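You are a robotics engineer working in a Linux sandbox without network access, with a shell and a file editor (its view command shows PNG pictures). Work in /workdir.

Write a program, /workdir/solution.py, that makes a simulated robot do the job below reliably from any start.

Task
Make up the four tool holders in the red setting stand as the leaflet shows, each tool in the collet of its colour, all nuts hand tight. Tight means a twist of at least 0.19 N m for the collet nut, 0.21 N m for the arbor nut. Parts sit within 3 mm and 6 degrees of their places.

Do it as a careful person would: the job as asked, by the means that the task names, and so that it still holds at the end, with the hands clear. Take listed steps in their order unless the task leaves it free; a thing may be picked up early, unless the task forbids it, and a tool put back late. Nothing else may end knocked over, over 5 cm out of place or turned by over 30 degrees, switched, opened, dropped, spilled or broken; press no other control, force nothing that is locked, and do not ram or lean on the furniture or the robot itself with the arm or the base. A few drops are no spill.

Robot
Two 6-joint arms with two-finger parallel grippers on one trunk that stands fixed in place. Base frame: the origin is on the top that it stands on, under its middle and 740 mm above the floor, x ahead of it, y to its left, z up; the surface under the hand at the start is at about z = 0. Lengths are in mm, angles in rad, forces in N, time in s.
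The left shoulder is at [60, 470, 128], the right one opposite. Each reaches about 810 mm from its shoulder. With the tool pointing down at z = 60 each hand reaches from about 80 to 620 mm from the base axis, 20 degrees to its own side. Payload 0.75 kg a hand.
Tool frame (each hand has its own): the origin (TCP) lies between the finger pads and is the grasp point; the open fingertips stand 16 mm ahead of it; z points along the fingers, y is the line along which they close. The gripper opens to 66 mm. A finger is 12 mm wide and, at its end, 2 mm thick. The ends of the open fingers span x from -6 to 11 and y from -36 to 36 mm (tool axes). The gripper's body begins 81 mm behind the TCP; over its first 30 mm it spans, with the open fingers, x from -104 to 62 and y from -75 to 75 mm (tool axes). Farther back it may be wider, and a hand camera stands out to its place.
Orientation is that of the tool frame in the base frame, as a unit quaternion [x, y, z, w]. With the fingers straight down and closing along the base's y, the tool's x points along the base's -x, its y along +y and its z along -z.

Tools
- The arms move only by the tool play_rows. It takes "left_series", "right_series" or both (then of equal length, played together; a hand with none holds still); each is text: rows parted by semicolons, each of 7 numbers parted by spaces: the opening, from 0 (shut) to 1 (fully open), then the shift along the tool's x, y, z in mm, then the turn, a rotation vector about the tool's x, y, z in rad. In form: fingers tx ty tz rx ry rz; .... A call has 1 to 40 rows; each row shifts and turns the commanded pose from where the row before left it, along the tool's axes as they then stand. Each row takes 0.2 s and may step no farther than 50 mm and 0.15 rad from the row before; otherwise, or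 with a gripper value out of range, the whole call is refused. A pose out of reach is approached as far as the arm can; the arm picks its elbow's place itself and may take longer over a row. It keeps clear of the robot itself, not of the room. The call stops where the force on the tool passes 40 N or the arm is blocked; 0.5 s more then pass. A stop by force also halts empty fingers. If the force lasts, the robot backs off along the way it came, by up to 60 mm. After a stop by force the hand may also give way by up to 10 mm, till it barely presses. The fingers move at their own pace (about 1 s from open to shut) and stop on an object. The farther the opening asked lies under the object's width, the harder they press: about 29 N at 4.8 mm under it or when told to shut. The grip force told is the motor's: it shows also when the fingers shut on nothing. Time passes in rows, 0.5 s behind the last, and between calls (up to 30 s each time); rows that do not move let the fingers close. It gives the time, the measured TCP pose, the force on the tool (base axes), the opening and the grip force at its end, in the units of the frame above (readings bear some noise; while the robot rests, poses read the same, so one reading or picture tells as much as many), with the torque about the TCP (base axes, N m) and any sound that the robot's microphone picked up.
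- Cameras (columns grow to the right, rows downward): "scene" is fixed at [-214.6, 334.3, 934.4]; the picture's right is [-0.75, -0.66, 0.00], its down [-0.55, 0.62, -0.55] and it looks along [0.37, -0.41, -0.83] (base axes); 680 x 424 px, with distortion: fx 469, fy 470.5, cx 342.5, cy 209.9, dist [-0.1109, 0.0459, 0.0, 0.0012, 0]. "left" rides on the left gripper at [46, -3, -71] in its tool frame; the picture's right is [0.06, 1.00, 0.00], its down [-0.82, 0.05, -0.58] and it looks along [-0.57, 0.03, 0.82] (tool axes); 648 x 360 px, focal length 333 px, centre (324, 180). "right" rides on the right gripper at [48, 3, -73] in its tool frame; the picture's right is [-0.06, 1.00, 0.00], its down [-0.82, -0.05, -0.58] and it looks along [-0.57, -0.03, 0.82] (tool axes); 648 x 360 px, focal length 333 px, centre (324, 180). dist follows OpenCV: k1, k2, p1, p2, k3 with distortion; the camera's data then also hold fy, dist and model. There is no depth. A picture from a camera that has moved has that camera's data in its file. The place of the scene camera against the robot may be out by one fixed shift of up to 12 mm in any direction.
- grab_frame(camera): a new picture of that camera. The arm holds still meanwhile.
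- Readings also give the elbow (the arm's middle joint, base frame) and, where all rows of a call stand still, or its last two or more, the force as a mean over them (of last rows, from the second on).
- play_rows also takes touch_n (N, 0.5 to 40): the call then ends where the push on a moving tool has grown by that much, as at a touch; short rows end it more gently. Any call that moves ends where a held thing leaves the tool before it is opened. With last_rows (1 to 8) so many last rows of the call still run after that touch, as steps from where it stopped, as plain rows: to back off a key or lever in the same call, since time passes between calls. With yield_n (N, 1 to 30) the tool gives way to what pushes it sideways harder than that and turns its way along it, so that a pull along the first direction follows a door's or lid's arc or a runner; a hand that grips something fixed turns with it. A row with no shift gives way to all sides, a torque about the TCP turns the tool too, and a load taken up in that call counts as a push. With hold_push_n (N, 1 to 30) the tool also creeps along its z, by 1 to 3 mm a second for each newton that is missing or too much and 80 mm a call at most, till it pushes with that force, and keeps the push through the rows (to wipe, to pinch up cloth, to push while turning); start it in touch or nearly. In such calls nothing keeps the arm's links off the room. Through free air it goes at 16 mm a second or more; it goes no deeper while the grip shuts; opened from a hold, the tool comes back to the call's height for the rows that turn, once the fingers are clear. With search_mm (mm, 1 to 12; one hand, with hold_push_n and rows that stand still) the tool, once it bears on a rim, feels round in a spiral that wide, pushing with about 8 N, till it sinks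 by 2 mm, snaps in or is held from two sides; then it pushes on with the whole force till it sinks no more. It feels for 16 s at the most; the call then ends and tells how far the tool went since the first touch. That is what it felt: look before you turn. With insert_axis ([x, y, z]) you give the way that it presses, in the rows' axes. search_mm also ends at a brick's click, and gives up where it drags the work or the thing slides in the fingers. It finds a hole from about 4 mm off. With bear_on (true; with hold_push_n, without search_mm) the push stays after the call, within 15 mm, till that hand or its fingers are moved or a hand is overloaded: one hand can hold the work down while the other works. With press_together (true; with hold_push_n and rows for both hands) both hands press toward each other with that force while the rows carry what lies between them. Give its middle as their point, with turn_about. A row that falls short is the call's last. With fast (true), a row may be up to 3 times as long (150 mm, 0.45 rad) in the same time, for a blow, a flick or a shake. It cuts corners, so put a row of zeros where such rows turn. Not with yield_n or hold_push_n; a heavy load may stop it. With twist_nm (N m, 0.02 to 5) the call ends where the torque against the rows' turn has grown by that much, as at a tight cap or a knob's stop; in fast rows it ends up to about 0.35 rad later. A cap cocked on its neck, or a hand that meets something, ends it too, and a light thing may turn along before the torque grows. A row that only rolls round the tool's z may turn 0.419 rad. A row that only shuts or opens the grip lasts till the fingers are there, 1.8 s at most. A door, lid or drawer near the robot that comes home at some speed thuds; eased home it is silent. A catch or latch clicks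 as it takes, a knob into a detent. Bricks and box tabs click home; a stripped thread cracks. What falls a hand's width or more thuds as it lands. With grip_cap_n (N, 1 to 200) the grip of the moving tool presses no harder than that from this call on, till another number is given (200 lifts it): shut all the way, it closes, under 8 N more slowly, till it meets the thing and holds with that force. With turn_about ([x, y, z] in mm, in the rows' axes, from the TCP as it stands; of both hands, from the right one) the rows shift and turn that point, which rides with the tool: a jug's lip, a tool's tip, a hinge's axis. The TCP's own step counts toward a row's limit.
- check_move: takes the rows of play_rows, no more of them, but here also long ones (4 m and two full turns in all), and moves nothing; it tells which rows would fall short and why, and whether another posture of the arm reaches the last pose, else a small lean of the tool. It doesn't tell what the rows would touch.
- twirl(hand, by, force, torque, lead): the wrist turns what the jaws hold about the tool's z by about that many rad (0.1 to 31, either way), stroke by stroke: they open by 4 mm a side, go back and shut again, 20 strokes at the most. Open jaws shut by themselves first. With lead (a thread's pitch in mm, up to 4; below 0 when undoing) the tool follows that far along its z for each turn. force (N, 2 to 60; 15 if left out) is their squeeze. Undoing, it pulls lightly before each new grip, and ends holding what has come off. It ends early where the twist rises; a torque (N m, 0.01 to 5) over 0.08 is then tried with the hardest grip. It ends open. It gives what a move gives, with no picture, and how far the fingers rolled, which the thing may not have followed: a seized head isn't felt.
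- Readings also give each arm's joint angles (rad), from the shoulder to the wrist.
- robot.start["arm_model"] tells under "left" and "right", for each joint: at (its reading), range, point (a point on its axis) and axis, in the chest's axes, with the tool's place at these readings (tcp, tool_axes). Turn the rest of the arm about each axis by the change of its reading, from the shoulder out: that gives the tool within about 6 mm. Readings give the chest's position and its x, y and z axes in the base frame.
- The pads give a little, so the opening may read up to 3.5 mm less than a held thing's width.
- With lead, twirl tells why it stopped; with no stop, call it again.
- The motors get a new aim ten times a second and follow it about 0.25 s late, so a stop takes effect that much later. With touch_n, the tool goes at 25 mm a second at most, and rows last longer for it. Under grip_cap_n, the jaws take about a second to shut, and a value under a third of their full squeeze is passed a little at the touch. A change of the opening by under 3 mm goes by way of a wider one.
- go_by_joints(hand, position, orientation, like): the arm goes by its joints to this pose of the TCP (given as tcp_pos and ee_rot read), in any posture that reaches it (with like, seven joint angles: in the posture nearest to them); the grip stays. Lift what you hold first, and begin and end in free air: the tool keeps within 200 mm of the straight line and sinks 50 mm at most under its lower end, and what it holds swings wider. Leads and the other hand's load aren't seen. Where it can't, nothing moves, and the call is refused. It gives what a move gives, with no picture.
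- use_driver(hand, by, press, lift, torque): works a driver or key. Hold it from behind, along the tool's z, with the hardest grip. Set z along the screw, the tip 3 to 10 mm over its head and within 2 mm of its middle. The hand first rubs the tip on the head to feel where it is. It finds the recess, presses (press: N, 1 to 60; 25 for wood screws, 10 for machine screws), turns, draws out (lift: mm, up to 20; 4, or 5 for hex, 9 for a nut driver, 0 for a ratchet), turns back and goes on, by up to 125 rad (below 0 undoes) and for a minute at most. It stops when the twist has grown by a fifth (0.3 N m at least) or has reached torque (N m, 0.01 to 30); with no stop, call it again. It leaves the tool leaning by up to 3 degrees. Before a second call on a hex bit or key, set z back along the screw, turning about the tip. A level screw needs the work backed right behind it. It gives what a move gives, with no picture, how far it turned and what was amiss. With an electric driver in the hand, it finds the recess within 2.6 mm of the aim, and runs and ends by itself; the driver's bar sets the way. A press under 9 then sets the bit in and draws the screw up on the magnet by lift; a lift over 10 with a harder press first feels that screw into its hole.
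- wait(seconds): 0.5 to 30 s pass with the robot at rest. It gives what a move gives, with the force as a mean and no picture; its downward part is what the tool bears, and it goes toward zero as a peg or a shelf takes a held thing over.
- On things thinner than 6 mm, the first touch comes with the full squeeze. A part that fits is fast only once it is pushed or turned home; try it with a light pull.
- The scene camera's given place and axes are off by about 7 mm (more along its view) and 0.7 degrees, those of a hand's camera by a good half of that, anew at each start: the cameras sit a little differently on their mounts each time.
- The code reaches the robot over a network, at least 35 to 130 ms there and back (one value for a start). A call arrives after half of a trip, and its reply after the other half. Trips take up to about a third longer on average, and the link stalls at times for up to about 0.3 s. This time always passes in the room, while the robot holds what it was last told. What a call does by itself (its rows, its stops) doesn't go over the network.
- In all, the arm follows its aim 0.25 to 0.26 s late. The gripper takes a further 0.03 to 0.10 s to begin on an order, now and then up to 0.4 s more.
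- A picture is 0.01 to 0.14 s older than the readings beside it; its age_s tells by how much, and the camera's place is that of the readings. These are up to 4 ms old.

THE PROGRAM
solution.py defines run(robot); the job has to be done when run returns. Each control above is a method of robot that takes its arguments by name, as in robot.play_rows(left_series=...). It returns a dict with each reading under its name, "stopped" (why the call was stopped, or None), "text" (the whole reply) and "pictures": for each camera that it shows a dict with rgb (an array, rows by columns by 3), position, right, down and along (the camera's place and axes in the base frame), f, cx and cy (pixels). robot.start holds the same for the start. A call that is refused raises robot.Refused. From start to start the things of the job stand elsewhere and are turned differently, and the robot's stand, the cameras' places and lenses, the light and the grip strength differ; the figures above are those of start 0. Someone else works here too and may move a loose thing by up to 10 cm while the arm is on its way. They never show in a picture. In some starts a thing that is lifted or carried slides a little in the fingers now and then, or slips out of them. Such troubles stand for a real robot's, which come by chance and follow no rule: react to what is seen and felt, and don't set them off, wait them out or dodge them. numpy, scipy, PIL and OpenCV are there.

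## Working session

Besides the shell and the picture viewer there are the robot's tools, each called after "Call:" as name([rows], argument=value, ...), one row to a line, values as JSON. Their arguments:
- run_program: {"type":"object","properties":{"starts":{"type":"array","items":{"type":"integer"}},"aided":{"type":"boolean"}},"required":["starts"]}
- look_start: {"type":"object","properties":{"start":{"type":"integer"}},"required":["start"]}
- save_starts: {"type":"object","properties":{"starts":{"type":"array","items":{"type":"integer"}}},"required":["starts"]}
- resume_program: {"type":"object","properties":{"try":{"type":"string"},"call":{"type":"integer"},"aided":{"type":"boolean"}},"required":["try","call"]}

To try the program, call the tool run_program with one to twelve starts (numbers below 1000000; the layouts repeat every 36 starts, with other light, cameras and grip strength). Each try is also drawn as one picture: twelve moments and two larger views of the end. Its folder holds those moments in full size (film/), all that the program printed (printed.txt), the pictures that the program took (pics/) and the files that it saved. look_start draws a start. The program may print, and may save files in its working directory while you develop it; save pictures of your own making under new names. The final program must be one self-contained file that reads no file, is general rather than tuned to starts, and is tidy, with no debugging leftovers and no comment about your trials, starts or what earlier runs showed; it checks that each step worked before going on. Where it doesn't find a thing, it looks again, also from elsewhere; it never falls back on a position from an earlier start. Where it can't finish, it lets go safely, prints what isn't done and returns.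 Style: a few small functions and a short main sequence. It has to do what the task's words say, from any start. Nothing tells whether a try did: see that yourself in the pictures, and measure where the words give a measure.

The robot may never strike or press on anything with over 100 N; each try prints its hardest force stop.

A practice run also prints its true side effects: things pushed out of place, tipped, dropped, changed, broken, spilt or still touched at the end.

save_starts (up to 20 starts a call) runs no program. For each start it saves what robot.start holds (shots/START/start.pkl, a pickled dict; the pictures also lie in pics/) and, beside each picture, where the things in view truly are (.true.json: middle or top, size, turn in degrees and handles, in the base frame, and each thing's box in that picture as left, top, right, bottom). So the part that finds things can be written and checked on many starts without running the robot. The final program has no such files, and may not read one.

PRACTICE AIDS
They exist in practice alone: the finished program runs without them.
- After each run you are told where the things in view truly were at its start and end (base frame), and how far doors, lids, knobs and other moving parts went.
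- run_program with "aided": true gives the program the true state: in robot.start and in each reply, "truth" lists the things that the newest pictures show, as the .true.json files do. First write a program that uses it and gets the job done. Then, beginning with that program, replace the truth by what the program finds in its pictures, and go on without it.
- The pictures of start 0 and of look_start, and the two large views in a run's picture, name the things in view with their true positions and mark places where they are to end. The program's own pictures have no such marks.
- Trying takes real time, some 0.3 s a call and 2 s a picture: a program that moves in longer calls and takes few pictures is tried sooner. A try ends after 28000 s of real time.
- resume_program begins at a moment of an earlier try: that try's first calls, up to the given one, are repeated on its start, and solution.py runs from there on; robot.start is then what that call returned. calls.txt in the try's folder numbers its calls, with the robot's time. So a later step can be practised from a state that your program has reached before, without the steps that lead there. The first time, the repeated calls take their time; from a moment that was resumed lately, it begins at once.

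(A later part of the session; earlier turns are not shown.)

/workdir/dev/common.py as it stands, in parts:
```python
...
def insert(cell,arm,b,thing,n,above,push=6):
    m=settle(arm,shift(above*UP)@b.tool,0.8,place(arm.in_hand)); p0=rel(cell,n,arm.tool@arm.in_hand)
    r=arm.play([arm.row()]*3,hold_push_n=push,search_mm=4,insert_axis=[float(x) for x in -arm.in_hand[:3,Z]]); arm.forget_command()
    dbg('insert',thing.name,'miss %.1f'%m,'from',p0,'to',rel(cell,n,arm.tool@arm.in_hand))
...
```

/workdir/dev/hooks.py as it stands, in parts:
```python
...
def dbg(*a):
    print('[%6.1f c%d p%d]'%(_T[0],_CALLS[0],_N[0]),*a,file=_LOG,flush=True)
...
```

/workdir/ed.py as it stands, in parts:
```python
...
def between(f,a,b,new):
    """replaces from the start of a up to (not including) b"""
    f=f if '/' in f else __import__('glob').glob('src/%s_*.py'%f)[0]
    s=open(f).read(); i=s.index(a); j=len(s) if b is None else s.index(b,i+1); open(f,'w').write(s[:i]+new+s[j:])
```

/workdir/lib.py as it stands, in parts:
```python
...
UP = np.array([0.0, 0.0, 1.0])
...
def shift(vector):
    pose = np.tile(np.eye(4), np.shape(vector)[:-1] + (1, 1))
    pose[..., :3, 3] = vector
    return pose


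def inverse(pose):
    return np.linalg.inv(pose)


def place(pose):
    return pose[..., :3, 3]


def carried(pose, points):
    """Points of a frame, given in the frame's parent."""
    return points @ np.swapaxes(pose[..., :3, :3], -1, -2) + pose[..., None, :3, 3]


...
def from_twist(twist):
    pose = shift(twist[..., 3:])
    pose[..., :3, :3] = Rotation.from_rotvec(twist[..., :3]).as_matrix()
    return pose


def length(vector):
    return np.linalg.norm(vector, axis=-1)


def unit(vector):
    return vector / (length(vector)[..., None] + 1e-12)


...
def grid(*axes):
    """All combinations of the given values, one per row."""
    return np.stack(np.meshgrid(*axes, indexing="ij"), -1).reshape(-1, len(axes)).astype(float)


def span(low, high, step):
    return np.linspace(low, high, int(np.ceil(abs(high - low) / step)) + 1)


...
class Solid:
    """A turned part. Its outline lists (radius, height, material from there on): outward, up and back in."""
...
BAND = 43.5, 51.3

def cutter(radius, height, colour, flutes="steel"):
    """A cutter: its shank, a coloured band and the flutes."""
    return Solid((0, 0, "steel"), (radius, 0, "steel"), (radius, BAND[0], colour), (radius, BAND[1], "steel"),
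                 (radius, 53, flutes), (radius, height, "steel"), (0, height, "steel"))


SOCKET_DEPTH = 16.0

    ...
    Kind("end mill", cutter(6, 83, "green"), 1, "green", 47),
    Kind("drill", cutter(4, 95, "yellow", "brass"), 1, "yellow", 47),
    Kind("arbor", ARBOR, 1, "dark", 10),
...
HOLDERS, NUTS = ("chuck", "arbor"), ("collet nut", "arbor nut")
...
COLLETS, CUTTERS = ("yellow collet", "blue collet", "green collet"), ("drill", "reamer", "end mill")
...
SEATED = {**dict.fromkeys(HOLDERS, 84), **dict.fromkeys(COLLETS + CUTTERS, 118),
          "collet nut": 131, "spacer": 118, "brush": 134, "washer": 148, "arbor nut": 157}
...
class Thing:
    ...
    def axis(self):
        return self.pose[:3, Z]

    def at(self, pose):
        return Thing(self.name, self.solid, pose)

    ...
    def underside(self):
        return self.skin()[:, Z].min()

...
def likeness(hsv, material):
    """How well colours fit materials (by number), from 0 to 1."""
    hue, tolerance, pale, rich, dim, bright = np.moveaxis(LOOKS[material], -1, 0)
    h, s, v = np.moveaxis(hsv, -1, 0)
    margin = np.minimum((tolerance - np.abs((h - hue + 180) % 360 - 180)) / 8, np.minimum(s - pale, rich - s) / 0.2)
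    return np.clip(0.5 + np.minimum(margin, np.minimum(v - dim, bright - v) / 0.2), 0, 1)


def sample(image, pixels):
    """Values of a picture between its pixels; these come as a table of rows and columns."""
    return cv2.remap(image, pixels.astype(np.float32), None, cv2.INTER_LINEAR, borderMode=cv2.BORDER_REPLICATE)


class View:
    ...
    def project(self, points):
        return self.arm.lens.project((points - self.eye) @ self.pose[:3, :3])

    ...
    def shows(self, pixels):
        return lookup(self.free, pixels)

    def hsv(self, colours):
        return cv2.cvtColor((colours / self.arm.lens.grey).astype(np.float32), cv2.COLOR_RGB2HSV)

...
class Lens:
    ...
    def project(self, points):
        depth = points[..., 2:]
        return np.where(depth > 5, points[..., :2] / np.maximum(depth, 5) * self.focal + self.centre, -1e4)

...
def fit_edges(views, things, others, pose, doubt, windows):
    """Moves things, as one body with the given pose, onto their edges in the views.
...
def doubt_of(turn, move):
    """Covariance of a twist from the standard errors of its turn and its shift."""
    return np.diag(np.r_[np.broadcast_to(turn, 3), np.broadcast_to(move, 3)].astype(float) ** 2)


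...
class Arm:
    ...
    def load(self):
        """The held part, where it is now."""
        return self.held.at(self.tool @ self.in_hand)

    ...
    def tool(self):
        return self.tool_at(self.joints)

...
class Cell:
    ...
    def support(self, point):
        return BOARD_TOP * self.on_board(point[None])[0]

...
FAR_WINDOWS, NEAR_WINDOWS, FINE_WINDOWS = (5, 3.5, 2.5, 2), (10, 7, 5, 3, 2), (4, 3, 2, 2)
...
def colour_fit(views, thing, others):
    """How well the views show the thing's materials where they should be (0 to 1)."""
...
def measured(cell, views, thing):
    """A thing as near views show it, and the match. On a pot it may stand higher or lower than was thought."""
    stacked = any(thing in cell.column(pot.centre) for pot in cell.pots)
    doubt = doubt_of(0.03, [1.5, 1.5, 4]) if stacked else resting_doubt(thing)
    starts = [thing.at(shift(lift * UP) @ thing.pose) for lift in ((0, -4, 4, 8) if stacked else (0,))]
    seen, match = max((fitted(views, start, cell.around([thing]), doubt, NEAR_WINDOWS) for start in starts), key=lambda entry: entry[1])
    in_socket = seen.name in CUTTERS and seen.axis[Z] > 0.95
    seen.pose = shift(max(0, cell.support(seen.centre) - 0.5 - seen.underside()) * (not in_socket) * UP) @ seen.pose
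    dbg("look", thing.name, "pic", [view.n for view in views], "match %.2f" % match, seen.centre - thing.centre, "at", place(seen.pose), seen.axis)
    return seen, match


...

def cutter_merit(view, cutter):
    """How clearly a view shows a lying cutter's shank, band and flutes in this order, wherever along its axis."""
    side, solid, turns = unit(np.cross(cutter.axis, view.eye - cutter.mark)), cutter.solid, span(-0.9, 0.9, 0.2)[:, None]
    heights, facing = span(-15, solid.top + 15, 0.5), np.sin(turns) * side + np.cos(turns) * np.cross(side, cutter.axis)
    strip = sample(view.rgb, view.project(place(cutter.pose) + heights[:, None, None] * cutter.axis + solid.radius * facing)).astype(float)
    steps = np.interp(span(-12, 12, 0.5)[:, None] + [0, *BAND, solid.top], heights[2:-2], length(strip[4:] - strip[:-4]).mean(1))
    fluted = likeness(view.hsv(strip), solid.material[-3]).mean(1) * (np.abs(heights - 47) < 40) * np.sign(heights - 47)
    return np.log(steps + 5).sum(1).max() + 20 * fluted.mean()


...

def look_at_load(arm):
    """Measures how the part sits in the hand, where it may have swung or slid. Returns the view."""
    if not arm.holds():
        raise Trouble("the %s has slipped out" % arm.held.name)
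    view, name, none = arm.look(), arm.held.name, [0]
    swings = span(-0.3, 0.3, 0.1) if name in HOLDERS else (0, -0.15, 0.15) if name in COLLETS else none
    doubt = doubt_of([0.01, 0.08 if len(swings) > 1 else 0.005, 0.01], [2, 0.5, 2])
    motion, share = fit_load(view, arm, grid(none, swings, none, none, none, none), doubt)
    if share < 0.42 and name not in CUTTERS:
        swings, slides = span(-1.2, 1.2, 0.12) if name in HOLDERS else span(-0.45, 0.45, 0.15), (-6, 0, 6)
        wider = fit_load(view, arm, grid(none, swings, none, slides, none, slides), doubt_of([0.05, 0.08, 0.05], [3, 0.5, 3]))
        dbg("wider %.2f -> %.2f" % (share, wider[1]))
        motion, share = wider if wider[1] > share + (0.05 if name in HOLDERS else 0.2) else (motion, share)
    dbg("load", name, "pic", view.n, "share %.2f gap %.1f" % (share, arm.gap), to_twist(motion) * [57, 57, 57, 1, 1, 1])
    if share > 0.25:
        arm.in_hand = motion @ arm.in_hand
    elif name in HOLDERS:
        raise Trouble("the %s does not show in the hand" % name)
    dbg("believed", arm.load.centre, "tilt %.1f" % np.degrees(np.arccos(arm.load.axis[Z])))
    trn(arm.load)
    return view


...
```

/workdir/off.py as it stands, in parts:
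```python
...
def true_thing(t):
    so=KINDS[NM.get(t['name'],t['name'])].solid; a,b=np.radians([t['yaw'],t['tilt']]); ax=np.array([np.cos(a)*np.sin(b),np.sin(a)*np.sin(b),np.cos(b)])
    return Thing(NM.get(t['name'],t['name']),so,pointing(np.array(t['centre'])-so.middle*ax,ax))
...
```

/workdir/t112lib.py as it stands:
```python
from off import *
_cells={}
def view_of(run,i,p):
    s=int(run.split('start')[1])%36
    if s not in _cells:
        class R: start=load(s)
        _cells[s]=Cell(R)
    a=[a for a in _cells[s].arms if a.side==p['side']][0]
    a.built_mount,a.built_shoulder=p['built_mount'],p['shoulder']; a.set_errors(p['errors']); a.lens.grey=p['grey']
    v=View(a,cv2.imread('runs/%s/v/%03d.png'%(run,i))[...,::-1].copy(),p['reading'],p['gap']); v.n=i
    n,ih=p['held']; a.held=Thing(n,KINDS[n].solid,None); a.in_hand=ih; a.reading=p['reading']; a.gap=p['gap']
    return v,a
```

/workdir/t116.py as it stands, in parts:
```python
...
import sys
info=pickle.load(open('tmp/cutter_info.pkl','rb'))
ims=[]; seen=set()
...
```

```bash
cd /workdir && cat > tmp/e91.py <<'EOF'
import sys; sys.path.insert(0,'.'); from ed import *
between('b','def cutter(radius','SOCKET_DEPTH =','''def cutter(radius, height, colour, flutes="steel", point=0.0):
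    """A cutter: its shank, a coloured band and the flutes, which may end in a point."""
    return Solid((0, 0, "steel"), (radius, 0, "steel"), (radius, BAND[0], colour), (radius, BAND[1], "steel"),
                 (radius, 53, flutes), (radius, height - point, "steel"), (0, height, "steel"))


''')
sub('b','cutter(4, 95, "yellow", "brass")','cutter(4, 95, "yellow", "brass", 2.5)')
sub('j','''    in_socket = seen.name in CUTTERS and seen.axis[Z] > 0.95
    seen.pose = shift(max(0, cell.support(seen.centre) - 0.5 - seen.underside()) * (not in_socket) * UP) @ seen.pose
''','''    in_hole = seen.name in CUTTERS and seen.axis[Z] > 0.95
    lowest = stacked * SEATED[seen.name] if in_hole else cell.support(seen.centre)
    seen.pose = shift(max(0, lowest - 0.5 - seen.underside()) * UP) @ seen.pose
''')
EOF
python tmp/e91.py && cat src/[a-z]_*.py > lib.py && cat > t118.py <<'EOF'
from t112lib import *
info=pickle.load(open('tmp/cutter_info.pkl','rb'))
def hang(view,arm):
    cutter=arm.held.at(arm.in_hand); solid=cutter.solid
    steps=grid([0],span(-0.4,0.4,0.04),[0],[0],[0],[0]); slides=span(-22,12,1)
    poses=((view.tool@from_twist(steps)@arm.in_hand)[:,None]@shift(slides[:,None]*UP)).reshape(-1,4,4)
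    sw=np.repeat(steps[:,1],len(slides)); sl=np.tile(slides,len(steps))
    eye=carried(inverse(view.tool@arm.in_hand),view.eye[None])[0]; facing=unit(eye*[1,1,0]); side=np.cross(UP,facing)
    def px(heights,front=1):
        pts=np.array([h*UP+solid.radius*(front*np.cos(a)*facing+np.sin(a)*side) for h in heights for a in (-0.4,0,0.4)])
        return view.project(carried(poses,pts))
    def band(heights): return likeness(view.hsv(sample(view.rgb,px(heights))),solid.material[2]).mean(1)
    def step(h,front):
        p=px([h],front); d=unit(px([h+1],front)-p)*2
        return length(sample(view.rgb,p+d).astype(float)-sample(view.rgb,p-d)).mean(1)*view.shows(p).mean(1)
    col=band([44.5,47.4,50.3])-band([39,42])-0.5*band([52.5,55])
    rim=solid.start[-2,1]; above=eye[2]>rim
    top=np.log(step(rim,-1 if above else 1)+8); foot=np.log(step(0,1 if eye[2]>0 else -1)+8); low=np.log(step(BAND[0],1)+8)
    merit=3*col+top+0.5*foot+0.5*low-2*np.abs(sw)-0.03*np.abs(sl)
    k=merit.argmax(); k0=np.argmin(np.abs(sw)*30+np.abs(sl))
    near=(np.abs(sw)<0.05)&(np.abs(sl)<3.5)
    res=length(px([BAND[0]])[k0,1]-px([BAND[1]])[k0,1])
    return sw[k],sl[k],col[k],merit[k]-merit[near].max(),res,poses[k]
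out=[]
for run,i,p in info:
    v,a=view_of(run,i,p); c=a.held.at(v.tool@a.in_hand)
    tr=[t for t in p['truth'] if t['name']==c.name]
    if not tr: continue
    t=true_thing(tr[0]); d=c.centre-t.centre
    tilt=np.degrees(np.arctan2(a.in_hand[0,2],-a.in_hand[2,2]))
    sw,sl,col,gain,res,pose=hang(v,a); n=c.at(pose)
    ang=lambda x: np.degrees(np.arccos(min(1,abs(x.axis@t.axis)))) if t.axis[2]>0.5 and abs(c.axis[2])>0.5 and tr[0]['tilt']!=90 else abs(np.degrees(np.arccos(abs(x.axis[2])))-tr[0]['tilt'])
    out.append((res,tilt))
    if res>4 and (gain>0.0 or abs(d[2])>6 or ang(c)>7): print(run,i,c.name,'tilt %.0f res %.1f'%(tilt,res),'| swing %.0f slide %.0f col %.2f gain %.2f'%(np.degrees(sw),sl,col,gain),'| dz %.1f -> %.1f  ang %.0f -> %.0f'%(d[2],(n.centre-t.centre)[2],ang(c),ang(n)))
out=np.array(out)
for t in np.unique(np.round(out[:,1]/12)*12): print(t,np.percentile(out[np.round(out[:,1]/12)*12==t,0],[0,50,100]))
EOF
python t118.py > tmp/o.txt; wc -l tmp/o.txt; awk '{for(i=1;i<=NF;i++) if($i=="gain" && ($(i+1)>0.35 )) print}' tmp/o.txt | head -70; tail -14 tmp/o.txt
```

```text
127 tmp/o.txt
026_start18 133 reamer tilt 105 res 23.2 | swing 18 slide -4 col 0.00 gain 0.52 | dz 15.8 -> 14.6  ang 1 -> 19
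026_start18 134 reamer tilt 96 res 23.4 | swing 2 slide 11 col 0.62 gain 0.66 | dz 2.8 -> 3.3  ang 9 -> 7
026_start18 139 reamer tilt 90 res 19.5 | swing 5 slide -1 col 1.00 gain 1.27 | dz 4.8 -> 4.8  ang 178 -> 175
026_start18 145 reamer tilt -11 res 12.6 | swing -5 slide -4 col 0.75 gain 0.49 | dz 4.3 -> 0.5  ang 179 -> 175
026_start19 157 reamer tilt -12 res 13.6 | swing -5 slide -4 col 1.00 gain 1.51 | dz -0.3 -> -4.1  ang 1 -> 4
026_start9 149 reamer tilt 48 res 4.1 | swing 0 slide -8 col 0.24 gain 1.41 | dz -1.7 -> -9.7  ang 2 -> 2
027_start20 110 reamer tilt -12 res 14.0 | swing -5 slide -4 col 1.00 gain 1.36 | dz -0.0 -> -4.0  ang 2 -> 4
027_start21 151 drill tilt 48 res 4.4 | swing -5 slide 6 col 0.65 gain 0.43 | dz -0.4 -> 5.6  ang 0 -> 4
027_start21 156 reamer tilt -24 res 18.6 | swing -5 slide -1 col 1.00 gain 0.40 | dz -0.0 -> -1.1  ang 1 -> 4
027_start22 95 drill tilt 48 res 5.6 | swing 0 slide -6 col 0.58 gain 0.98 | dz 0.1 -> -5.9  ang 2 -> 2
027_start22 96 drill tilt 48 res 5.8 | swing 0 slide -10 col 0.54 gain 1.92 | dz 0.4 -> -9.6  ang 2 -> 2
027_start22 97 drill tilt 48 res 5.6 | swing -5 slide -7 col 0.74 gain 2.67 | dz -0.5 -> -7.5  ang 4 -> 7
027_start22 98 drill tilt 48 res 5.1 | swing -9 slide -1 col 0.65 gain 2.31 | dz -2.1 -> -2.5  ang 9 -> 16
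027_start22 99 drill tilt 48 res 4.9 | swing -7 slide -2 col 0.63 gain 2.87 | dz -1.3 -> -2.8  ang 9 -> 14
027_start22 100 drill tilt 48 res 4.8 | swing -23 slide 1 col 0.22 gain 2.30 | dz -12.9 -> -9.0  ang 52 -> 67
027_start23 100 drill tilt 48 res 4.0 | swing 0 slide -13 col 0.32 gain 2.47 | dz -1.4 -> -14.4  ang 2 -> 2
027_start23 105 reamer tilt -24 res 18.5 | swing -2 slide -16 col 1.00 gain 5.88 | dz 10.1 -> -5.9  ang 0 -> 2
027_start23 106 reamer tilt -24 res 18.4 | swing -2 slide -16 col 1.00 gain 4.17 | dz 10.3 -> -5.8  ang 1 -> 2
027_start23 107 reamer tilt -24 res 18.3 | swing -5 slide -13 col 1.00 gain 4.82 | dz 8.3 -> -4.7  ang 2 -> 5
027_start24 111 drill tilt -24 res 19.9 | swing 5 slide 4 col 0.85 gain 2.62 | dz -5.8 -> -1.7  ang 10 -> 12
027_start24 112 drill tilt -24 res 20.3 | swing 5 slide 3 col 0.89 gain 1.13 | dz -3.1 -> -0.1  ang 14 -> 16
027_start24 129 drill tilt -90 res 31.7 | swing 5 slide 1 col 0.99 gain 0.44 | dz 2.1 -> 3.4  ang 0 -> 5
028_start21 130 drill tilt 48 res 4.8 | swing -5 slide 1 col 0.55 gain 1.24 | dz -0.9 -> 0.1  ang 1 -> 6
028_start21 131 drill tilt 48 res 4.8 | swing -14 slide -1 col 0.24 gain 0.86 | dz -2.0 -> -2.7  ang 2 -> 14
028_start29 90 drill tilt -24 res 19.1 | swing 7 slide 2 col 0.75 gain 0.84 | dz -0.3 -> 2.0  ang 2 -> 7
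028_start29 91 drill tilt -24 res 19.2 | swing 5 slide 2 col 0.56 gain 0.44 | dz -2.9 -> -0.7  ang 0 -> 5
028_start33 87 drill tilt 48 res 4.2 | swing 0 slide 5 col 0.51 gain 0.52 | dz -0.6 -> 4.4  ang 1 -> 1
028_start34 111 end mill tilt -24 res 21.4 | swing 0 slide -4 col 1.00 gain 0.56 | dz -1.0 -> -5.0  ang 3 -> 3
028_start34 112 end mill tilt -24 res 21.5 | swing 2 slide -4 col 1.00 gain 3.65 | dz 1.2 -> -2.7  ang 2 -> 2
029_start30 108 reamer tilt 0 res 8.9 | swing -5 slide 1 col 0.49 gain 0.42 | dz -1.4 -> -0.4  ang 3 -> 3
029_start31 125 drill tilt 75 res 15.2 | swing 11 slide 4 col 0.86 gain 3.70 | dz 7.5 -> 2.7  ang 39 -> 27
029_start31 126 drill tilt 75 res 15.1 | swing -16 slide -12 col 0.82 gain 3.10 | dz -3.5 -> -17.5  ang 27 -> 11
029_start31 139 drill tilt -90 res 30.1 | swing 9 slide -1 col 0.97 gain 2.18 | dz 3.9 -> 6.5  ang 5 -> 4
029_start31 140 drill tilt -90 res 30.2 | swing 9 slide 0 col 0.99 gain 2.14 | dz 1.2 -> -0.8  ang 5 -> 12
029_start36 81 drill tilt 48 res 4.6 | swing -9 slide -8 col 0.21 gain 0.42 | dz 4.6 -> -3.2  ang 1 -> 10
029_start36 86 reamer tilt -24 res 18.4 | swing -5 slide -3 col 1.00 gain 1.03 | dz 0.6 -> -2.6  ang 0 -> 4
029_start38 92 drill tilt 60 res 7.3 | swing 0 slide -12 col 0.65 gain 2.36 | dz -0.5 -> -12.5  ang 1 -> 1
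029_start38 94 drill tilt 60 res 6.7 | swing -5 slide 0 col 0.63 gain 1.33 | dz -1.3 -> -1.0  ang 3 -> 7
029_start39 132 reamer tilt 48 res 5.0 | swing 0 slide -10 col 0.39 gain 1.20 | dz 1.6 -> -8.4  ang 2 -> 2
029_start41 91 drill tilt 60 res 8.3 | swing -11 slide 8 col 0.10 gain 1.07 | dz -2.8 -> 5.7  ang 1 -> 12
029_start42 225 drill tilt 60 res 7.2 | swing 0 slide -5 col 0.63 gain 1.22 | dz -0.0 -> -5.0  ang 2 -> 2
029_start42 226 drill tilt 60 res 7.2 | swing -5 slide 12 col 0.25 gain 1.53 | dz -1.2 -> 10.8  ang 1 -> 5
030_start40 109 drill tilt 60 res 7.0 | swing -2 slide 7 col 0.12 gain 1.57 | dz 14.6 -> 21.6  ang 6 -> 5
030_start47 94 drill tilt -24 res 19.3 | swing 5 slide 1 col 0.72 gain 0.64 | dz 0.2 -> 1.3  ang 1 -> 4
030_start61 109 drill tilt 48 res 4.8 | swing 0 slide -15 col 0.34 gain 0.71 | dz 15.5 -> 0.5  ang 1 -> 1
030_start61 110 drill tilt 48 res 4.8 | swing -16 slide -17 col 0.30 gain 0.54 | dz 14.2 -> -1.3  ang 1 -> 15
030_start61 111 drill tilt 48 res 4.9 | swing -16 slide 7 col -0.21 gain 2.34 | dz 13.3 -> 20.8  ang 3 -> 14
030_start61 112 drill tilt 48 res 4.7 | swing -16 slide 9 col -0.42 gain 0.45 | dz 12.8 -> 22.4  ang 1 -> 16
030_start61 113 drill tilt 48 res 4.8 | swing 2 slide 7 col 0.26 gain 0.97 | dz 15.0 -> 22.0  ang 7 -> 9
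030_start61 119 drill tilt -90 res 28.0 | swing 9 slide -1 col 0.92 gain 2.41 | dz 4.4 -> 6.8  ang 5 -> 4
030_start61 120 drill tilt -90 res 28.1 | swing 7 slide 0 col 0.89 gain 1.40 | dz 2.4 -> 1.1  ang 4 -> 7
030_start61 125 reamer tilt -24 res 17.6 | swing -5 slide -4 col 0.79 gain 1.40 | dz -0.4 -> -4.4  ang 1 -> 4
031_start53 91 reamer tilt 0 res 9.7 | swing -5 slide -8 col 0.65 gain 0.92 | dz -2.6 -> -10.4  ang 1 -> 4
031_start54 91 reamer tilt -12 res 14.1 | swing -5 slide -4 col 0.88 gain 0.86 | dz -0.4 -> -4.3  ang 0 -> 5
031_start57 125 reamer tilt -24 res 18.0 | swing -5 slide -2 col 1.00 gain 0.49 | dz -0.4 -> -2.5  ang 2 -> 3
032_start59 87 drill tilt 48 res 4.6 | swing -9 slide 12 col 0.21 gain 1.15 | dz 0.8 -> 13.1  ang 3 -> 11
032_start65 97 end mill tilt -0 res 10.5 | swing -2 slide 5 col 0.88 gain 1.98 | dz 0.6 -> 5.6  ang 1 -> 2
032_start69 97 drill tilt 48 res 5.0 | swing -16 slide 2 col 0.03 gain 0.96 | dz 0.1 -> 2.5  ang 1 -> 16
032_start69 107 reamer tilt -24 res 17.5 | swing -5 slide -3 col 1.00 gain 0.76 | dz -1.3 -> -4.2  ang 0 -> 5
032_start70 91 reamer tilt 48 res 4.1 | swing 0 slide -20 col 0.00 gain 0.88 | dz -0.3 -> -20.3  ang 1 -> 1
032_start70 96 end mill tilt -24 res 20.8 | swing -7 slide 0 col 0.99 gain 2.51 | dz -1.8 -> -1.7  ang 2 -> 5
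033_start72 83 drill tilt 48 res 4.4 | swing -11 slide 3 col 0.21 gain 2.01 | dz 3.9 -> 7.1  ang 0 -> 11
033_start75 98 drill tilt 0 res 9.6 | swing 2 slide 6 col 0.92 gain 1.76 | dz -10.2 -> -4.1  ang 0 -> 2
033_start75 100 drill tilt 0 res 10.0 | swing 7 slide 11 col 0.60 gain 3.55 | dz -13.5 -> -2.3  ang 5 -> 12
033_start75 110 end mill tilt -24 res 20.3 | swing 11 slide 3 col 0.67 gain 1.12 | dz -0.3 -> 3.4  ang 1 -> 12
033_start81 92 reamer tilt 48 res 4.4 | swing 0 slide -5 col 0.41 gain 1.01 | dz 1.5 -> -3.5  ang 1 -> 1
034_start83 91 drill tilt -24 res 19.6 | swing 9 slide 3 col 0.66 gain 0.62 | dz -0.9 -> 2.2  ang 3 -> 7
034_start85 98 drill tilt 48 res 4.9 | swing -14 slide -1 col 0.37 gain 1.37 | dz 1.9 -> 1.3  ang 1 -> 14
034_start85 103 reamer tilt -24 res 18.3 | swing -5 slide -3 col 1.00 gain 1.23 | dz -0.4 -> -3.4  ang 0 -> 4
034_start86 103 reamer tilt 48 res 4.8 | swing -14 slide -10 col 0.00 gain 1.56 | dz 0.6 -> -8.7  ang 1 -> 14
-84.0 [27.98 29.79 31.74]
-72.0 [33.1  33.25 33.39]
-24.0 [17.47 19.25 21.88]
-12.0 [12.62 14.54 16.41]
0.0 [ 8.79 10.17 11.98]
12.0 [3.33 3.33 3.33]
24.0 [1.32 1.61 1.91]
36.0 [0.01 0.58 2.43]
48.0 [2.85 4.37 5.79]
60.0 [6.69 7.61 8.73]
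72.0 [15.14 15.4  15.76]
84.0 [19.6  19.72 19.94]
96.0 [19.46 21.31 23.39]
108.0 [23.2  23.44 24.5 ]
```

```bash
cd /workdir && cat > tmp/e92.py <<'EOF'
import sys; sys.path.insert(0,'.'); from ed import *
between('j','def cutter_merit','    steps = np.interp','''def strip_along(view, cutter, heights):
    """The colours on the near side of a cutter, a row for each height."""
    side, turns = unit(np.cross(cutter.axis, view.eye - cutter.mark)), span(-0.9, 0.9, 0.2)[:, None]
    facing = np.sin(turns) * side + np.cos(turns) * np.cross(side, cutter.axis)
    return sample(view.rgb, view.project(place(cutter.pose) + heights[:, None, None] * cutter.axis + cutter.solid.radius * facing)).astype(float)


def cutter_merit(view, cutter):
    """How clearly a view shows a lying cutter's shank, band and flutes in this order, wherever along its axis."""
    solid, heights = cutter.solid, span(-15, cutter.solid.top + 15, 0.5)
    strip = strip_along(view, cutter, heights)
''')
sub('j','''def look_at_load(arm):''','''def band_shift(view, cutter):
    """How far a held cutter has slid along its axis; zero unless its band shows clearly at another height."""
    heights, slides = span(0, 80, 0.5), span(-22, 14, 1)
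    banded = likeness(view.hsv(strip_along(view, cutter, heights)), cutter.solid.material[2]).mean(1)
    shank, band, flutes = (np.interp(slides[:, None] + span(*stretch, 0.5), heights, banded).mean(1) for stretch in ((37, 43), BAND, (52, 56)))
    merit = band - shank - 0.3 * flutes
    from_the_side = length(np.cross(cutter.axis, unit(view.eye - cutter.mark))) > 0.36
    dbg("band shift", slides[merit.argmax()], "%.2f against %.2f" % (merit.max(), merit[np.abs(slides) <= 2].max()), from_the_side)
    return slides[merit.argmax()] if from_the_side and merit.max() > max(merit[np.abs(slides) <= 2].max(), 0) + 0.25 else 0.0


def look_at_load(arm):''')
sub('j','''    swings = span(-0.3, 0.3, 0.1) if name in HOLDERS''','''    if name in CUTTERS:
        arm.in_hand = arm.in_hand @ shift(band_shift(view, arm.load) * UP)
    swings = span(-0.3, 0.3, 0.1) if name in HOLDERS''')
EOF
python tmp/e92.py && cat src/[a-z]_*.py > lib.py && cat > t119.py <<'EOF'
from t112lib import *
import lib
info=pickle.load(open('tmp/cutter_info.pkl','rb'))
said=[]
lib.dbg=lambda *a: said.append(a); lib.trn=lambda *a: None
S=[]
for run,i,p in info:
    v,a=view_of(run,i,p); c=a.held.at(v.tool@a.in_hand)
    tr=[t for t in p['truth'] if t['name']==c.name]
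    if not tr: continue
    t=true_thing(tr[0]); d=c.centre-t.centre
    tilt=np.degrees(np.arctan2(a.in_hand[0,2],-a.in_hand[2,2]))
    said.clear(); s=band_shift(v,c); msg=said[0]
    a.look=lambda: v; a.holds=lambda: True
    look_at_load(a); n=a.load
    S.append((tilt,length(np.cross(c.axis,unit(v.eye-c.mark))),CUTTERS.index(c.name),msg[1],d[2],(n.centre-t.centre)[2]))
    if s or abs(d[2])>6 and msg[-1]: print(run,i,c.name,'tilt %.0f'%tilt,s,msg[1:],'dz %.1f -> %.1f'%(d[2],(n.centre-t.centre)[2]),[x[4] for x in said if x[0]=='load'])
S=np.array(S); T=np.round(S[:,0]/12)*12
for t in np.unique(T):
    print(t,np.percentile(S[T==t,1],[0,100]),[ (np.percentile(S[(T==t)&(S[:,2]==k),3],[10,50,90]),np.round(np.median(S[(T==t)&(S[:,2]==k),5]),1)) for k in range(3) if ((T==t)&(S[:,2]==k)).sum()>4])
EOF
python t119.py
```

```text
026_start18 133 reamer tilt 105 0.0 (np.float64(-22.0), '0.00 against 0.00', np.True_) dz 15.8 -> 15.8 ['share 0.40 gap 8.7']
026_start18 134 reamer tilt 96 11.0 (np.float64(11.0), '0.49 against -0.00', np.True_) dz 2.8 -> 2.5 ['share 0.47 gap 8.7']
026_start18 138 reamer tilt 90 0.0 (np.float64(0.0), '0.94 against 0.94', np.True_) dz 6.1 -> 6.0 ['share 0.67 gap 8.4']
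026_start18 144 reamer tilt -11 0.0 (np.float64(0.0), '0.96 against 0.96', np.True_) dz 6.9 -> 6.8 ['share 0.69 gap 8.7']
027_start23 105 reamer tilt -24 -14.0 (np.float64(-14.0), '0.84 against 0.00', np.True_) dz 10.1 -> -2.6 ['share 0.69 gap 8.8']
027_start23 106 reamer tilt -24 -13.0 (np.float64(-13.0), '0.92 against 0.00', np.True_) dz 10.3 -> -2.6 ['share 0.71 gap 8.8']
027_start23 107 reamer tilt -24 -9.0 (np.float64(-9.0), '0.88 against -0.47', np.True_) dz 8.3 -> -0.8 ['share 0.73 gap 8.8']
028_start34 111 end mill tilt -24 -4.0 (np.float64(-4.0), '0.90 against 0.35', np.True_) dz -1.0 -> -4.6 ['share 0.50 gap 10.8']
028_start34 112 end mill tilt -24 -5.0 (np.float64(-5.0), '0.86 against 0.28', np.True_) dz 1.2 -> -3.0 ['share 0.53 gap 10.8']
029_start31 125 drill tilt 75 10.0 (np.float64(10.0), '0.61 against -0.04', np.True_) dz 7.5 -> 3.4 ['share 0.36 gap 6.8']
030_start64 110 end mill tilt 0 -5.0 (np.float64(-5.0), '0.84 against 0.18', np.True_) dz 0.4 -> -4.6 ['share 0.58 gap 10.7']
032_start65 97 end mill tilt -0 7.0 (np.float64(7.0), '0.81 against 0.10', np.True_) dz 0.6 -> 6.9 ['share 0.71 gap 10.9']
033_start75 98 drill tilt 0 0.0 (np.float64(4.0), '0.71 against 0.49', np.True_) dz -10.2 -> -9.2 ['share 0.74 gap 6.7']
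033_start75 99 drill tilt 0 0.0 (np.float64(0.0), '0.74 against 0.74', np.True_) dz -9.2 -> -9.0 ['share 0.77 gap 6.7']
033_start75 100 drill tilt 0 6.0 (np.float64(6.0), '0.52 against 0.14', np.True_) dz -13.5 -> -7.0 ['share 0.31 gap 6.7']
034_start87 89 reamer tilt 0 0.0 (np.float64(-13.0), '0.25 against 0.00', np.True_) dz 16.1 -> 15.3 ['share 0.32 gap 8.6']
034_start87 90 reamer tilt 0 -9.0 (np.float64(-9.0), '0.40 against -0.42', np.True_) dz 15.1 -> 6.4 ['share 0.45 gap 8.7']
-108.0 [0.81 0.81] []
-96.0 [0.94 0.94] []
-84.0 [0.94 0.96] []
-72.0 [1. 1.] []
-24.0 [0.65 0.76] [(array([-1.,  0.,  1.]), np.float64(-0.3)), (array([-2.6,  0. ,  0. ]), np.float64(-0.6)), (array([-2.2,  0. ,  1.1]), np.float64(-1.1))]
-12.0 [0.53 0.64] [(array([0. , 0. , 1.9]), np.float64(-0.6)), (array([-1. ,  0. ,  1.1]), np.float64(-1.1))]
0.0 [0.38 0.5 ] [(array([-1.4,  0. ,  1. ]), np.float64(-1.9)), (array([-2.,  0.,  2.]), np.float64(-1.5)), (array([-1. ,  0. ,  1.4]), np.float64(-1.4))]
12.0 [0.18 0.18] []
24.0 [0.09 0.12] []
36.0 [0.01 0.14] [(array([-22. ,  -2. ,  13.4]), np.float64(-0.6)), (array([-22., -22.,  12.]), np.float64(-0.1)), (array([-22., -22.,   5.]), np.float64(-0.7))]
48.0 [0.16 0.26] [(array([-16.,  -2.,   6.]), np.float64(0.2)), (array([-18.8,  -5. ,   3.6]), np.float64(-0.3))]
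60.0 [0.31 0.38] [(array([-8., -1.,  4.]), np.float64(-0.9))]
72.0 [0.62 0.66] []
84.0 [0.81 0.82] []
96.0 [0.8 0.9] []
108.0 [0.92 0.94] []
```

```bash
cd /workdir && cat > t120.py <<'EOF'
from t112lib import *
import lib
info=pickle.load(open('tmp/cutter_info.pkl','rb'))
lib.dbg=lambda *a: None
for run,i,p in info:
    v,a=view_of(run,i,p); c=a.held.at(v.tool@a.in_hand)
    tr=[t for t in p['truth'] if t['name']==c.name]
    if not tr or length(np.cross(c.axis,unit(v.eye-c.mark)))<0.36: continue
    t=true_thing(tr[0]); d=c.centre-t.centre
    tilt=np.degrees(np.arctan2(a.in_hand[0,2],-a.in_hand[2,2]))
    doubt=doubt_of([0.01,0.005,0.01],[2,0.5,2]); R=[]
    for s in span(-20,12,4):
        start=v.tool@shift(s*a.in_hand[:3,Z])
        pose,_,share=fit_edges([v],[a.held.at(start@a.in_hand)],[],start,doubt,NEAR_WINDOWS)
        n=a.held.at(pose@a.in_hand)
        R.append((s,share,colour_fit([v],n,[]),(n.centre-t.centre)[2],(n.centre-c.centre)@c.axis))
    R=np.array(R); k0=5; sc=R[:,1]*(0.5+0.5*R[:,2]); k=np.argmax(sc)
    if abs(R[k,4]-R[k0,4])>3 or abs(d[2])>6: print(run,i,c.name,'tilt %.0f'%tilt,'at 0:',R[k0,1:],'best',R[k],'gain %.2f'%(sc[k]-sc[k0]))
EOF
python t120.py
```

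```text
026_start18 133 reamer tilt 105 at 0: [ 0.4   0.   15.79 -0.01] best [12.    0.6   0.    4.38 11.41] gain 0.10
026_start18 134 reamer tilt 96 at 0: [0.48 0.   2.35 0.28] best [12.    0.49  1.    2.72 11.12] gain 0.25
026_start18 138 reamer tilt 90 at 0: [ 0.67  1.    5.97 -0.13] best [4.   0.68 1.   7.66 1.54] gain 0.01
026_start18 144 reamer tilt -11 at 0: [ 0.69  1.    6.76 -0.12] best [ 0.    0.69  1.    6.76 -0.12] gain 0.00
027_start23 105 reamer tilt -24 at 0: [ 0.37  0.    9.89 -0.24] best [-12.     0.71   1.    -1.85 -11.98] gain 0.53
027_start23 106 reamer tilt -24 at 0: [ 0.45  0.    9.47 -0.81] best [-12.     0.75   1.    -1.37 -11.64] gain 0.53
027_start23 107 reamer tilt -24 at 0: [0.46 0.   8.53 0.19] best [-8.    0.72  1.   -0.65 -8.98] gain 0.49
027_start24 111 drill tilt -24 at 0: [ 0.45  1.   -4.2   1.58] best [ 4.    0.61  1.   -0.63  5.15] gain 0.16
027_start24 112 drill tilt -24 at 0: [ 0.43  1.   -2.34  0.81] best [4.   0.62 1.   1.1  4.25] gain 0.19
027_start26 127 drill tilt 0 at 0: [ 0.54  1.   -0.57 -0.36] best [-4.    0.67  1.   -4.44 -4.25] gain 0.13
027_start26 128 drill tilt 1 at 0: [ 0.72  1.    2.16 -0.78] best [-8.    0.8   1.   -4.13 -7.06] gain 0.07
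027_start26 137 end mill tilt -0 at 0: [ 0.55  1.   -2.06 -1.01] best [-8.    0.66  1.   -7.6  -6.52] gain 0.11
027_start27 159 drill tilt 0 at 0: [ 0.73  1.   -3.24  0.07] best [ 4.    0.84  1.   -0.11  3.19] gain 0.10
028_start25 145 end mill tilt 0 at 0: [ 0.61  1.   -0.16 -0.91] best [-8.    0.63  1.   -5.61 -6.37] gain 0.02
028_start29 100 end mill tilt 0 at 0: [ 0.59  1.    0.21 -0.86] best [-8.    0.64  1.   -5.24 -6.32] gain 0.05
028_start30 119 reamer tilt -0 at 0: [ 0.72  1.   -2.26 -1.76] best [-8.    0.81  1.   -7.53 -7.  ] gain 0.09
028_start30 124 end mill tilt -0 at 0: [ 0.69  1.   -2.91 -1.43] best [-8.    0.77  1.   -8.01 -6.51] gain 0.08
028_start33 97 end mill tilt 0 at 0: [ 0.67  1.   -2.65 -1.04] best [-8.    0.72  1.   -8.1  -6.47] gain 0.06
028_start33 98 end mill tilt 0 at 0: [ 0.55  1.   -1.53  0.03] best [-4.    0.57  1.   -4.92 -3.35] gain 0.02
028_start34 101 drill tilt -0 at 0: [ 0.67  1.   -0.73 -0.06] best [-4.    0.7   1.   -3.9  -3.23] gain 0.03
028_start34 111 end mill tilt -24 at 0: [ 0.28  1.   -0.58  0.43] best [-4.    0.48  1.   -4.64 -3.66] gain 0.20
028_start34 112 end mill tilt -24 at 0: [0.4  1.   1.54 0.35] best [-4.    0.54  1.   -2.82 -4.01] gain 0.14
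029_start31 125 drill tilt 75 at 0: [0.35 0.   6.36 1.12] best [12.    0.4   1.    2.35 12.3 ] gain 0.23
029_start31 153 drill tilt -0 at 0: [ 0.71  1.   -2.33  0.49] best [-4.    0.76  1.   -5.85 -3.04] gain 0.06
029_start31 154 drill tilt -0 at 0: [ 0.67  1.   -3.06  0.32] best [-4.    0.76  1.   -6.57 -3.19] gain 0.10
029_start37 104 reamer tilt 0 at 0: [ 0.75  1.   -1.68 -0.56] best [-8.    0.79  1.   -7.48 -6.37] gain 0.04
029_start41 90 drill tilt 60 at 0: [ 0.77  1.   -0.23 -0.1 ] best [-4.    0.81  1.   -3.77 -3.63] gain 0.05
029_start41 91 drill tilt 60 at 0: [ 0.62  0.86 -3.27 -0.5 ] best [-4.    0.67  0.96 -6.84 -4.07] gain 0.07
029_start41 95 drill tilt 0 at 0: [ 0.64  1.   -1.44 -0.33] best [-4.    0.75  1.   -4.83 -3.73] gain 0.11
029_start41 96 drill tilt 0 at 0: [ 0.76  1.   -1.62 -0.49] best [-4.    0.77  1.   -4.79 -3.66] gain 0.01
030_start40 115 drill tilt 0 at 0: [ 0.8   1.   -3.55 -0.01] best [-4.    0.82  1.   -6.95 -3.41] gain 0.02
030_start45 87 drill tilt -0 at 0: [ 0.71  1.   -1.4   0.48] best [-4.    0.73  1.   -5.13 -3.25] gain 0.02
030_start45 88 drill tilt 0 at 0: [ 0.8   1.   -2.67  0.13] best [4.   0.83 1.   0.45 3.24] gain 0.03
030_start46 99 end mill tilt -0 at 0: [ 0.66  1.   -0.76 -0.56] best [-8.    0.69  1.   -6.01 -5.82] gain 0.02
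030_start47 104 end mill tilt 0 at 0: [ 0.73  1.    0.76 -0.8 ] best [-8.    0.78  1.   -4.86 -6.41] gain 0.05
030_start47 105 end mill tilt 0 at 0: [ 0.68  1.   -1.67 -0.21] best [-4.    0.7   1.   -4.7  -3.23] gain 0.01
030_start48 109 drill tilt 0 at 0: [0.56 1.   0.42 0.22] best [-8.    0.57  1.   -7.24 -7.5 ] gain 0.02
030_start48 110 drill tilt 0 at 0: [ 0.58  1.   -0.4   0.04] best [4.   0.73 1.   2.83 3.26] gain 0.15
030_start48 119 end mill tilt 0 at 0: [ 0.49  1.   -1.99 -0.3 ] best [-8.    0.5   1.   -8.39 -6.69] gain 0.01
030_start64 110 end mill tilt 0 at 0: [ 0.6   1.   -1.43 -1.79] best [-12.     0.61   1.   -10.37 -10.76] gain 0.00
031_start51 123 reamer tilt 0 at 0: [ 0.5   0.97 -0.81 -0.62] best [-4.    0.59  0.95 -4.08 -3.89] gain 0.08
031_start51 138 end mill tilt 0 at 0: [ 0.52  1.   -1.86 -1.31] best [-8.    0.59  1.   -7.27 -6.73] gain 0.07
031_start53 96 end mill tilt 0 at 0: [ 0.54  1.   -1.71 -0.22] best [-4.    0.58  1.   -4.91 -3.42] gain 0.03
031_start57 115 drill tilt 1 at 0: [ 0.76  1.   -3.39  0.59] best [-4.    0.77  1.   -7.1  -3.14] gain 0.00
031_start57 120 drill tilt 0 at 0: [ 0.72  1.   -2.64  0.23] best [-4.    0.79  1.   -6.11 -3.23] gain 0.07
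031_start57 121 drill tilt 0 at 0: [ 0.7   1.   -2.5   0.08] best [-4.    0.75  1.   -5.73 -3.15] gain 0.05
031_start58 126 end mill tilt -0 at 0: [ 0.72  1.   -2.97 -2.29] best [-8.    0.76  1.   -7.41 -6.72] gain 0.04
032_start59 96 end mill tilt 0 at 0: [ 0.73  1.   -2.12 -0.98] best [-8.    0.78  1.   -8.05 -6.91] gain 0.05
032_start59 97 end mill tilt 0 at 0: [0.6  1.   0.13 0.06] best [-4.    0.65  1.   -3.48 -3.54] gain 0.05
032_start65 93 reamer tilt -0 at 0: [ 0.66  1.   -1.01 -0.16] best [-4.    0.71  1.   -4.07 -3.21] gain 0.05
032_start65 98 end mill tilt -0 at 0: [ 0.62  1.    0.56 -0.08] best [8.   0.68 1.   7.04 6.39] gain 0.07
032_start66 110 end mill tilt 0 at 0: [ 0.53  1.   -0.14 -0.18] best [-4.    0.64  1.   -3.33 -3.36] gain 0.11
032_start66 111 end mill tilt 0 at 0: [ 0.5   1.    0.17 -0.22] best [-4.    0.63  1.   -2.92 -3.3 ] gain 0.14
032_start69 101 drill tilt -0 at 0: [ 0.72  1.   -1.04 -0.55] best [-4.    0.76  1.   -4.17 -3.69] gain 0.04
032_start69 102 drill tilt -0 at 0: [ 0.7   1.   -0.36 -0.33] best [-4.    0.74  1.   -3.64 -3.61] gain 0.04
032_start70 87 drill tilt -0 at 0: [ 0.76  1.   -2.7   0.34] best [4.   0.82 1.   0.4  3.44] gain 0.06
033_start72 92 end mill tilt -0 at 0: [ 0.43  1.   -1.41 -0.39] best [-8.    0.59  1.   -8.23 -7.17] gain 0.16
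033_start72 93 end mill tilt -0 at 0: [ 0.42  1.    1.37 -0.29] best [-8.    0.53  1.   -5.15 -6.79] gain 0.11
033_start74 98 drill tilt 60 at 0: [ 0.67  1.   -1.18 -0.53] best [-4.    0.69  1.   -4.29 -3.67] gain 0.02
033_start74 99 drill tilt 60 at 0: [0.48 1.   0.74 0.7 ] best [-4.    0.51  1.   -3.99 -4.02] gain 0.02
033_start75 93 drill tilt -0 at 0: [ 0.65  1.   -1.96  0.88] best [-4.    0.66  1.   -6.45 -3.62] gain 0.01
033_start75 94 drill tilt -0 at 0: [ 0.76  1.   -3.42  0.3 ] best [-4.    0.78  1.   -7.17 -3.45] gain 0.03
033_start75 98 drill tilt 0 at 0: [ 0.74  1.   -9.19  0.97] best [ 8.    0.75  1.   -3.07  7.09] gain 0.01
033_start75 99 drill tilt 0 at 0: [ 0.77  1.   -8.98  0.24] best [ -4.     0.78   1.   -12.51  -3.29] gain 0.01
033_start75 100 drill tilt 0 at 0: [  0.66   0.   -13.73  -0.28] best [12.    0.52  1.   -1.64 11.81] gain 0.19
033_start77 98 drill tilt 60 at 0: [0.79 1.   0.07 0.34] best [-4.    0.87  1.   -3.45 -3.17] gain 0.08
033_start77 99 drill tilt 60 at 0: [ 0.79  1.   -2.05  0.04] best [-4.    0.84  1.   -5.33 -3.24] gain 0.05
033_start79 112 drill tilt 60 at 0: [0.73 1.   0.72 0.35] best [-4.    0.74  1.   -2.94 -3.32] gain 0.00
033_start79 113 drill tilt 60 at 0: [ 0.58  1.   -1.85  0.64] best [8.   0.64 0.95 6.84 9.33] gain 0.04
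034_start83 97 reamer tilt 0 at 0: [ 0.6   1.   -4.2   1.26] best [ -8.     0.73   1.   -12.34  -6.9 ] gain 0.13
034_start84 103 drill tilt 0 at 0: [0.59 1.   0.1  0.01] best [-4.    0.63  1.   -3.23 -3.32] gain 0.05
034_start84 104 drill tilt 0 at 0: [ 0.69  1.    0.16 -0.33] best [-4.    0.8   1.   -3.25 -3.74] gain 0.11
034_start84 113 end mill tilt -0 at 0: [ 0.64  1.   -2.22 -0.98] best [-8.    0.68  1.   -7.28 -6.05] gain 0.05
034_start85 107 end mill tilt 0 at 0: [ 0.54  1.   -1.7  -0.34] best [-8.    0.69  1.   -8.   -6.65] gain 0.15
034_start85 108 end mill tilt 0 at 0: [ 0.56  1.    0.68 -0.05] best [-4.    0.7   1.   -2.35 -3.09] gain 0.14
034_start87 89 reamer tilt 0 at 0: [ 0.32  0.   15.34 -0.82] best [-16.     0.63   0.53  -0.36 -16.5 ] gain 0.32
034_start87 90 reamer tilt 0 at 0: [ 0.28  0.5  14.76 -0.37] best [-16.     0.36   1.     0.08 -15.02] gain 0.15
034_start88 103 end mill tilt 0 at 0: [ 0.52  1.   -2.12 -1.45] best [-8.    0.55  1.   -7.48 -6.78] gain 0.03
034_start89 92 end mill tilt 0 at 0: [ 0.68  1.   -0.17 -0.97] best [-8.    0.73  1.   -5.72 -6.55] gain 0.04
034_start89 93 end mill tilt 0 at 0: [ 0.62  1.   -2.11 -0.11] best [-4.    0.65  1.   -5.38 -3.37] gain 0.03
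034_start90 91 end mill tilt 0 at 0: [ 0.54  1.   -2.41 -1.24] best [-8.    0.65  1.   -7.83 -6.66] gain 0.11
```

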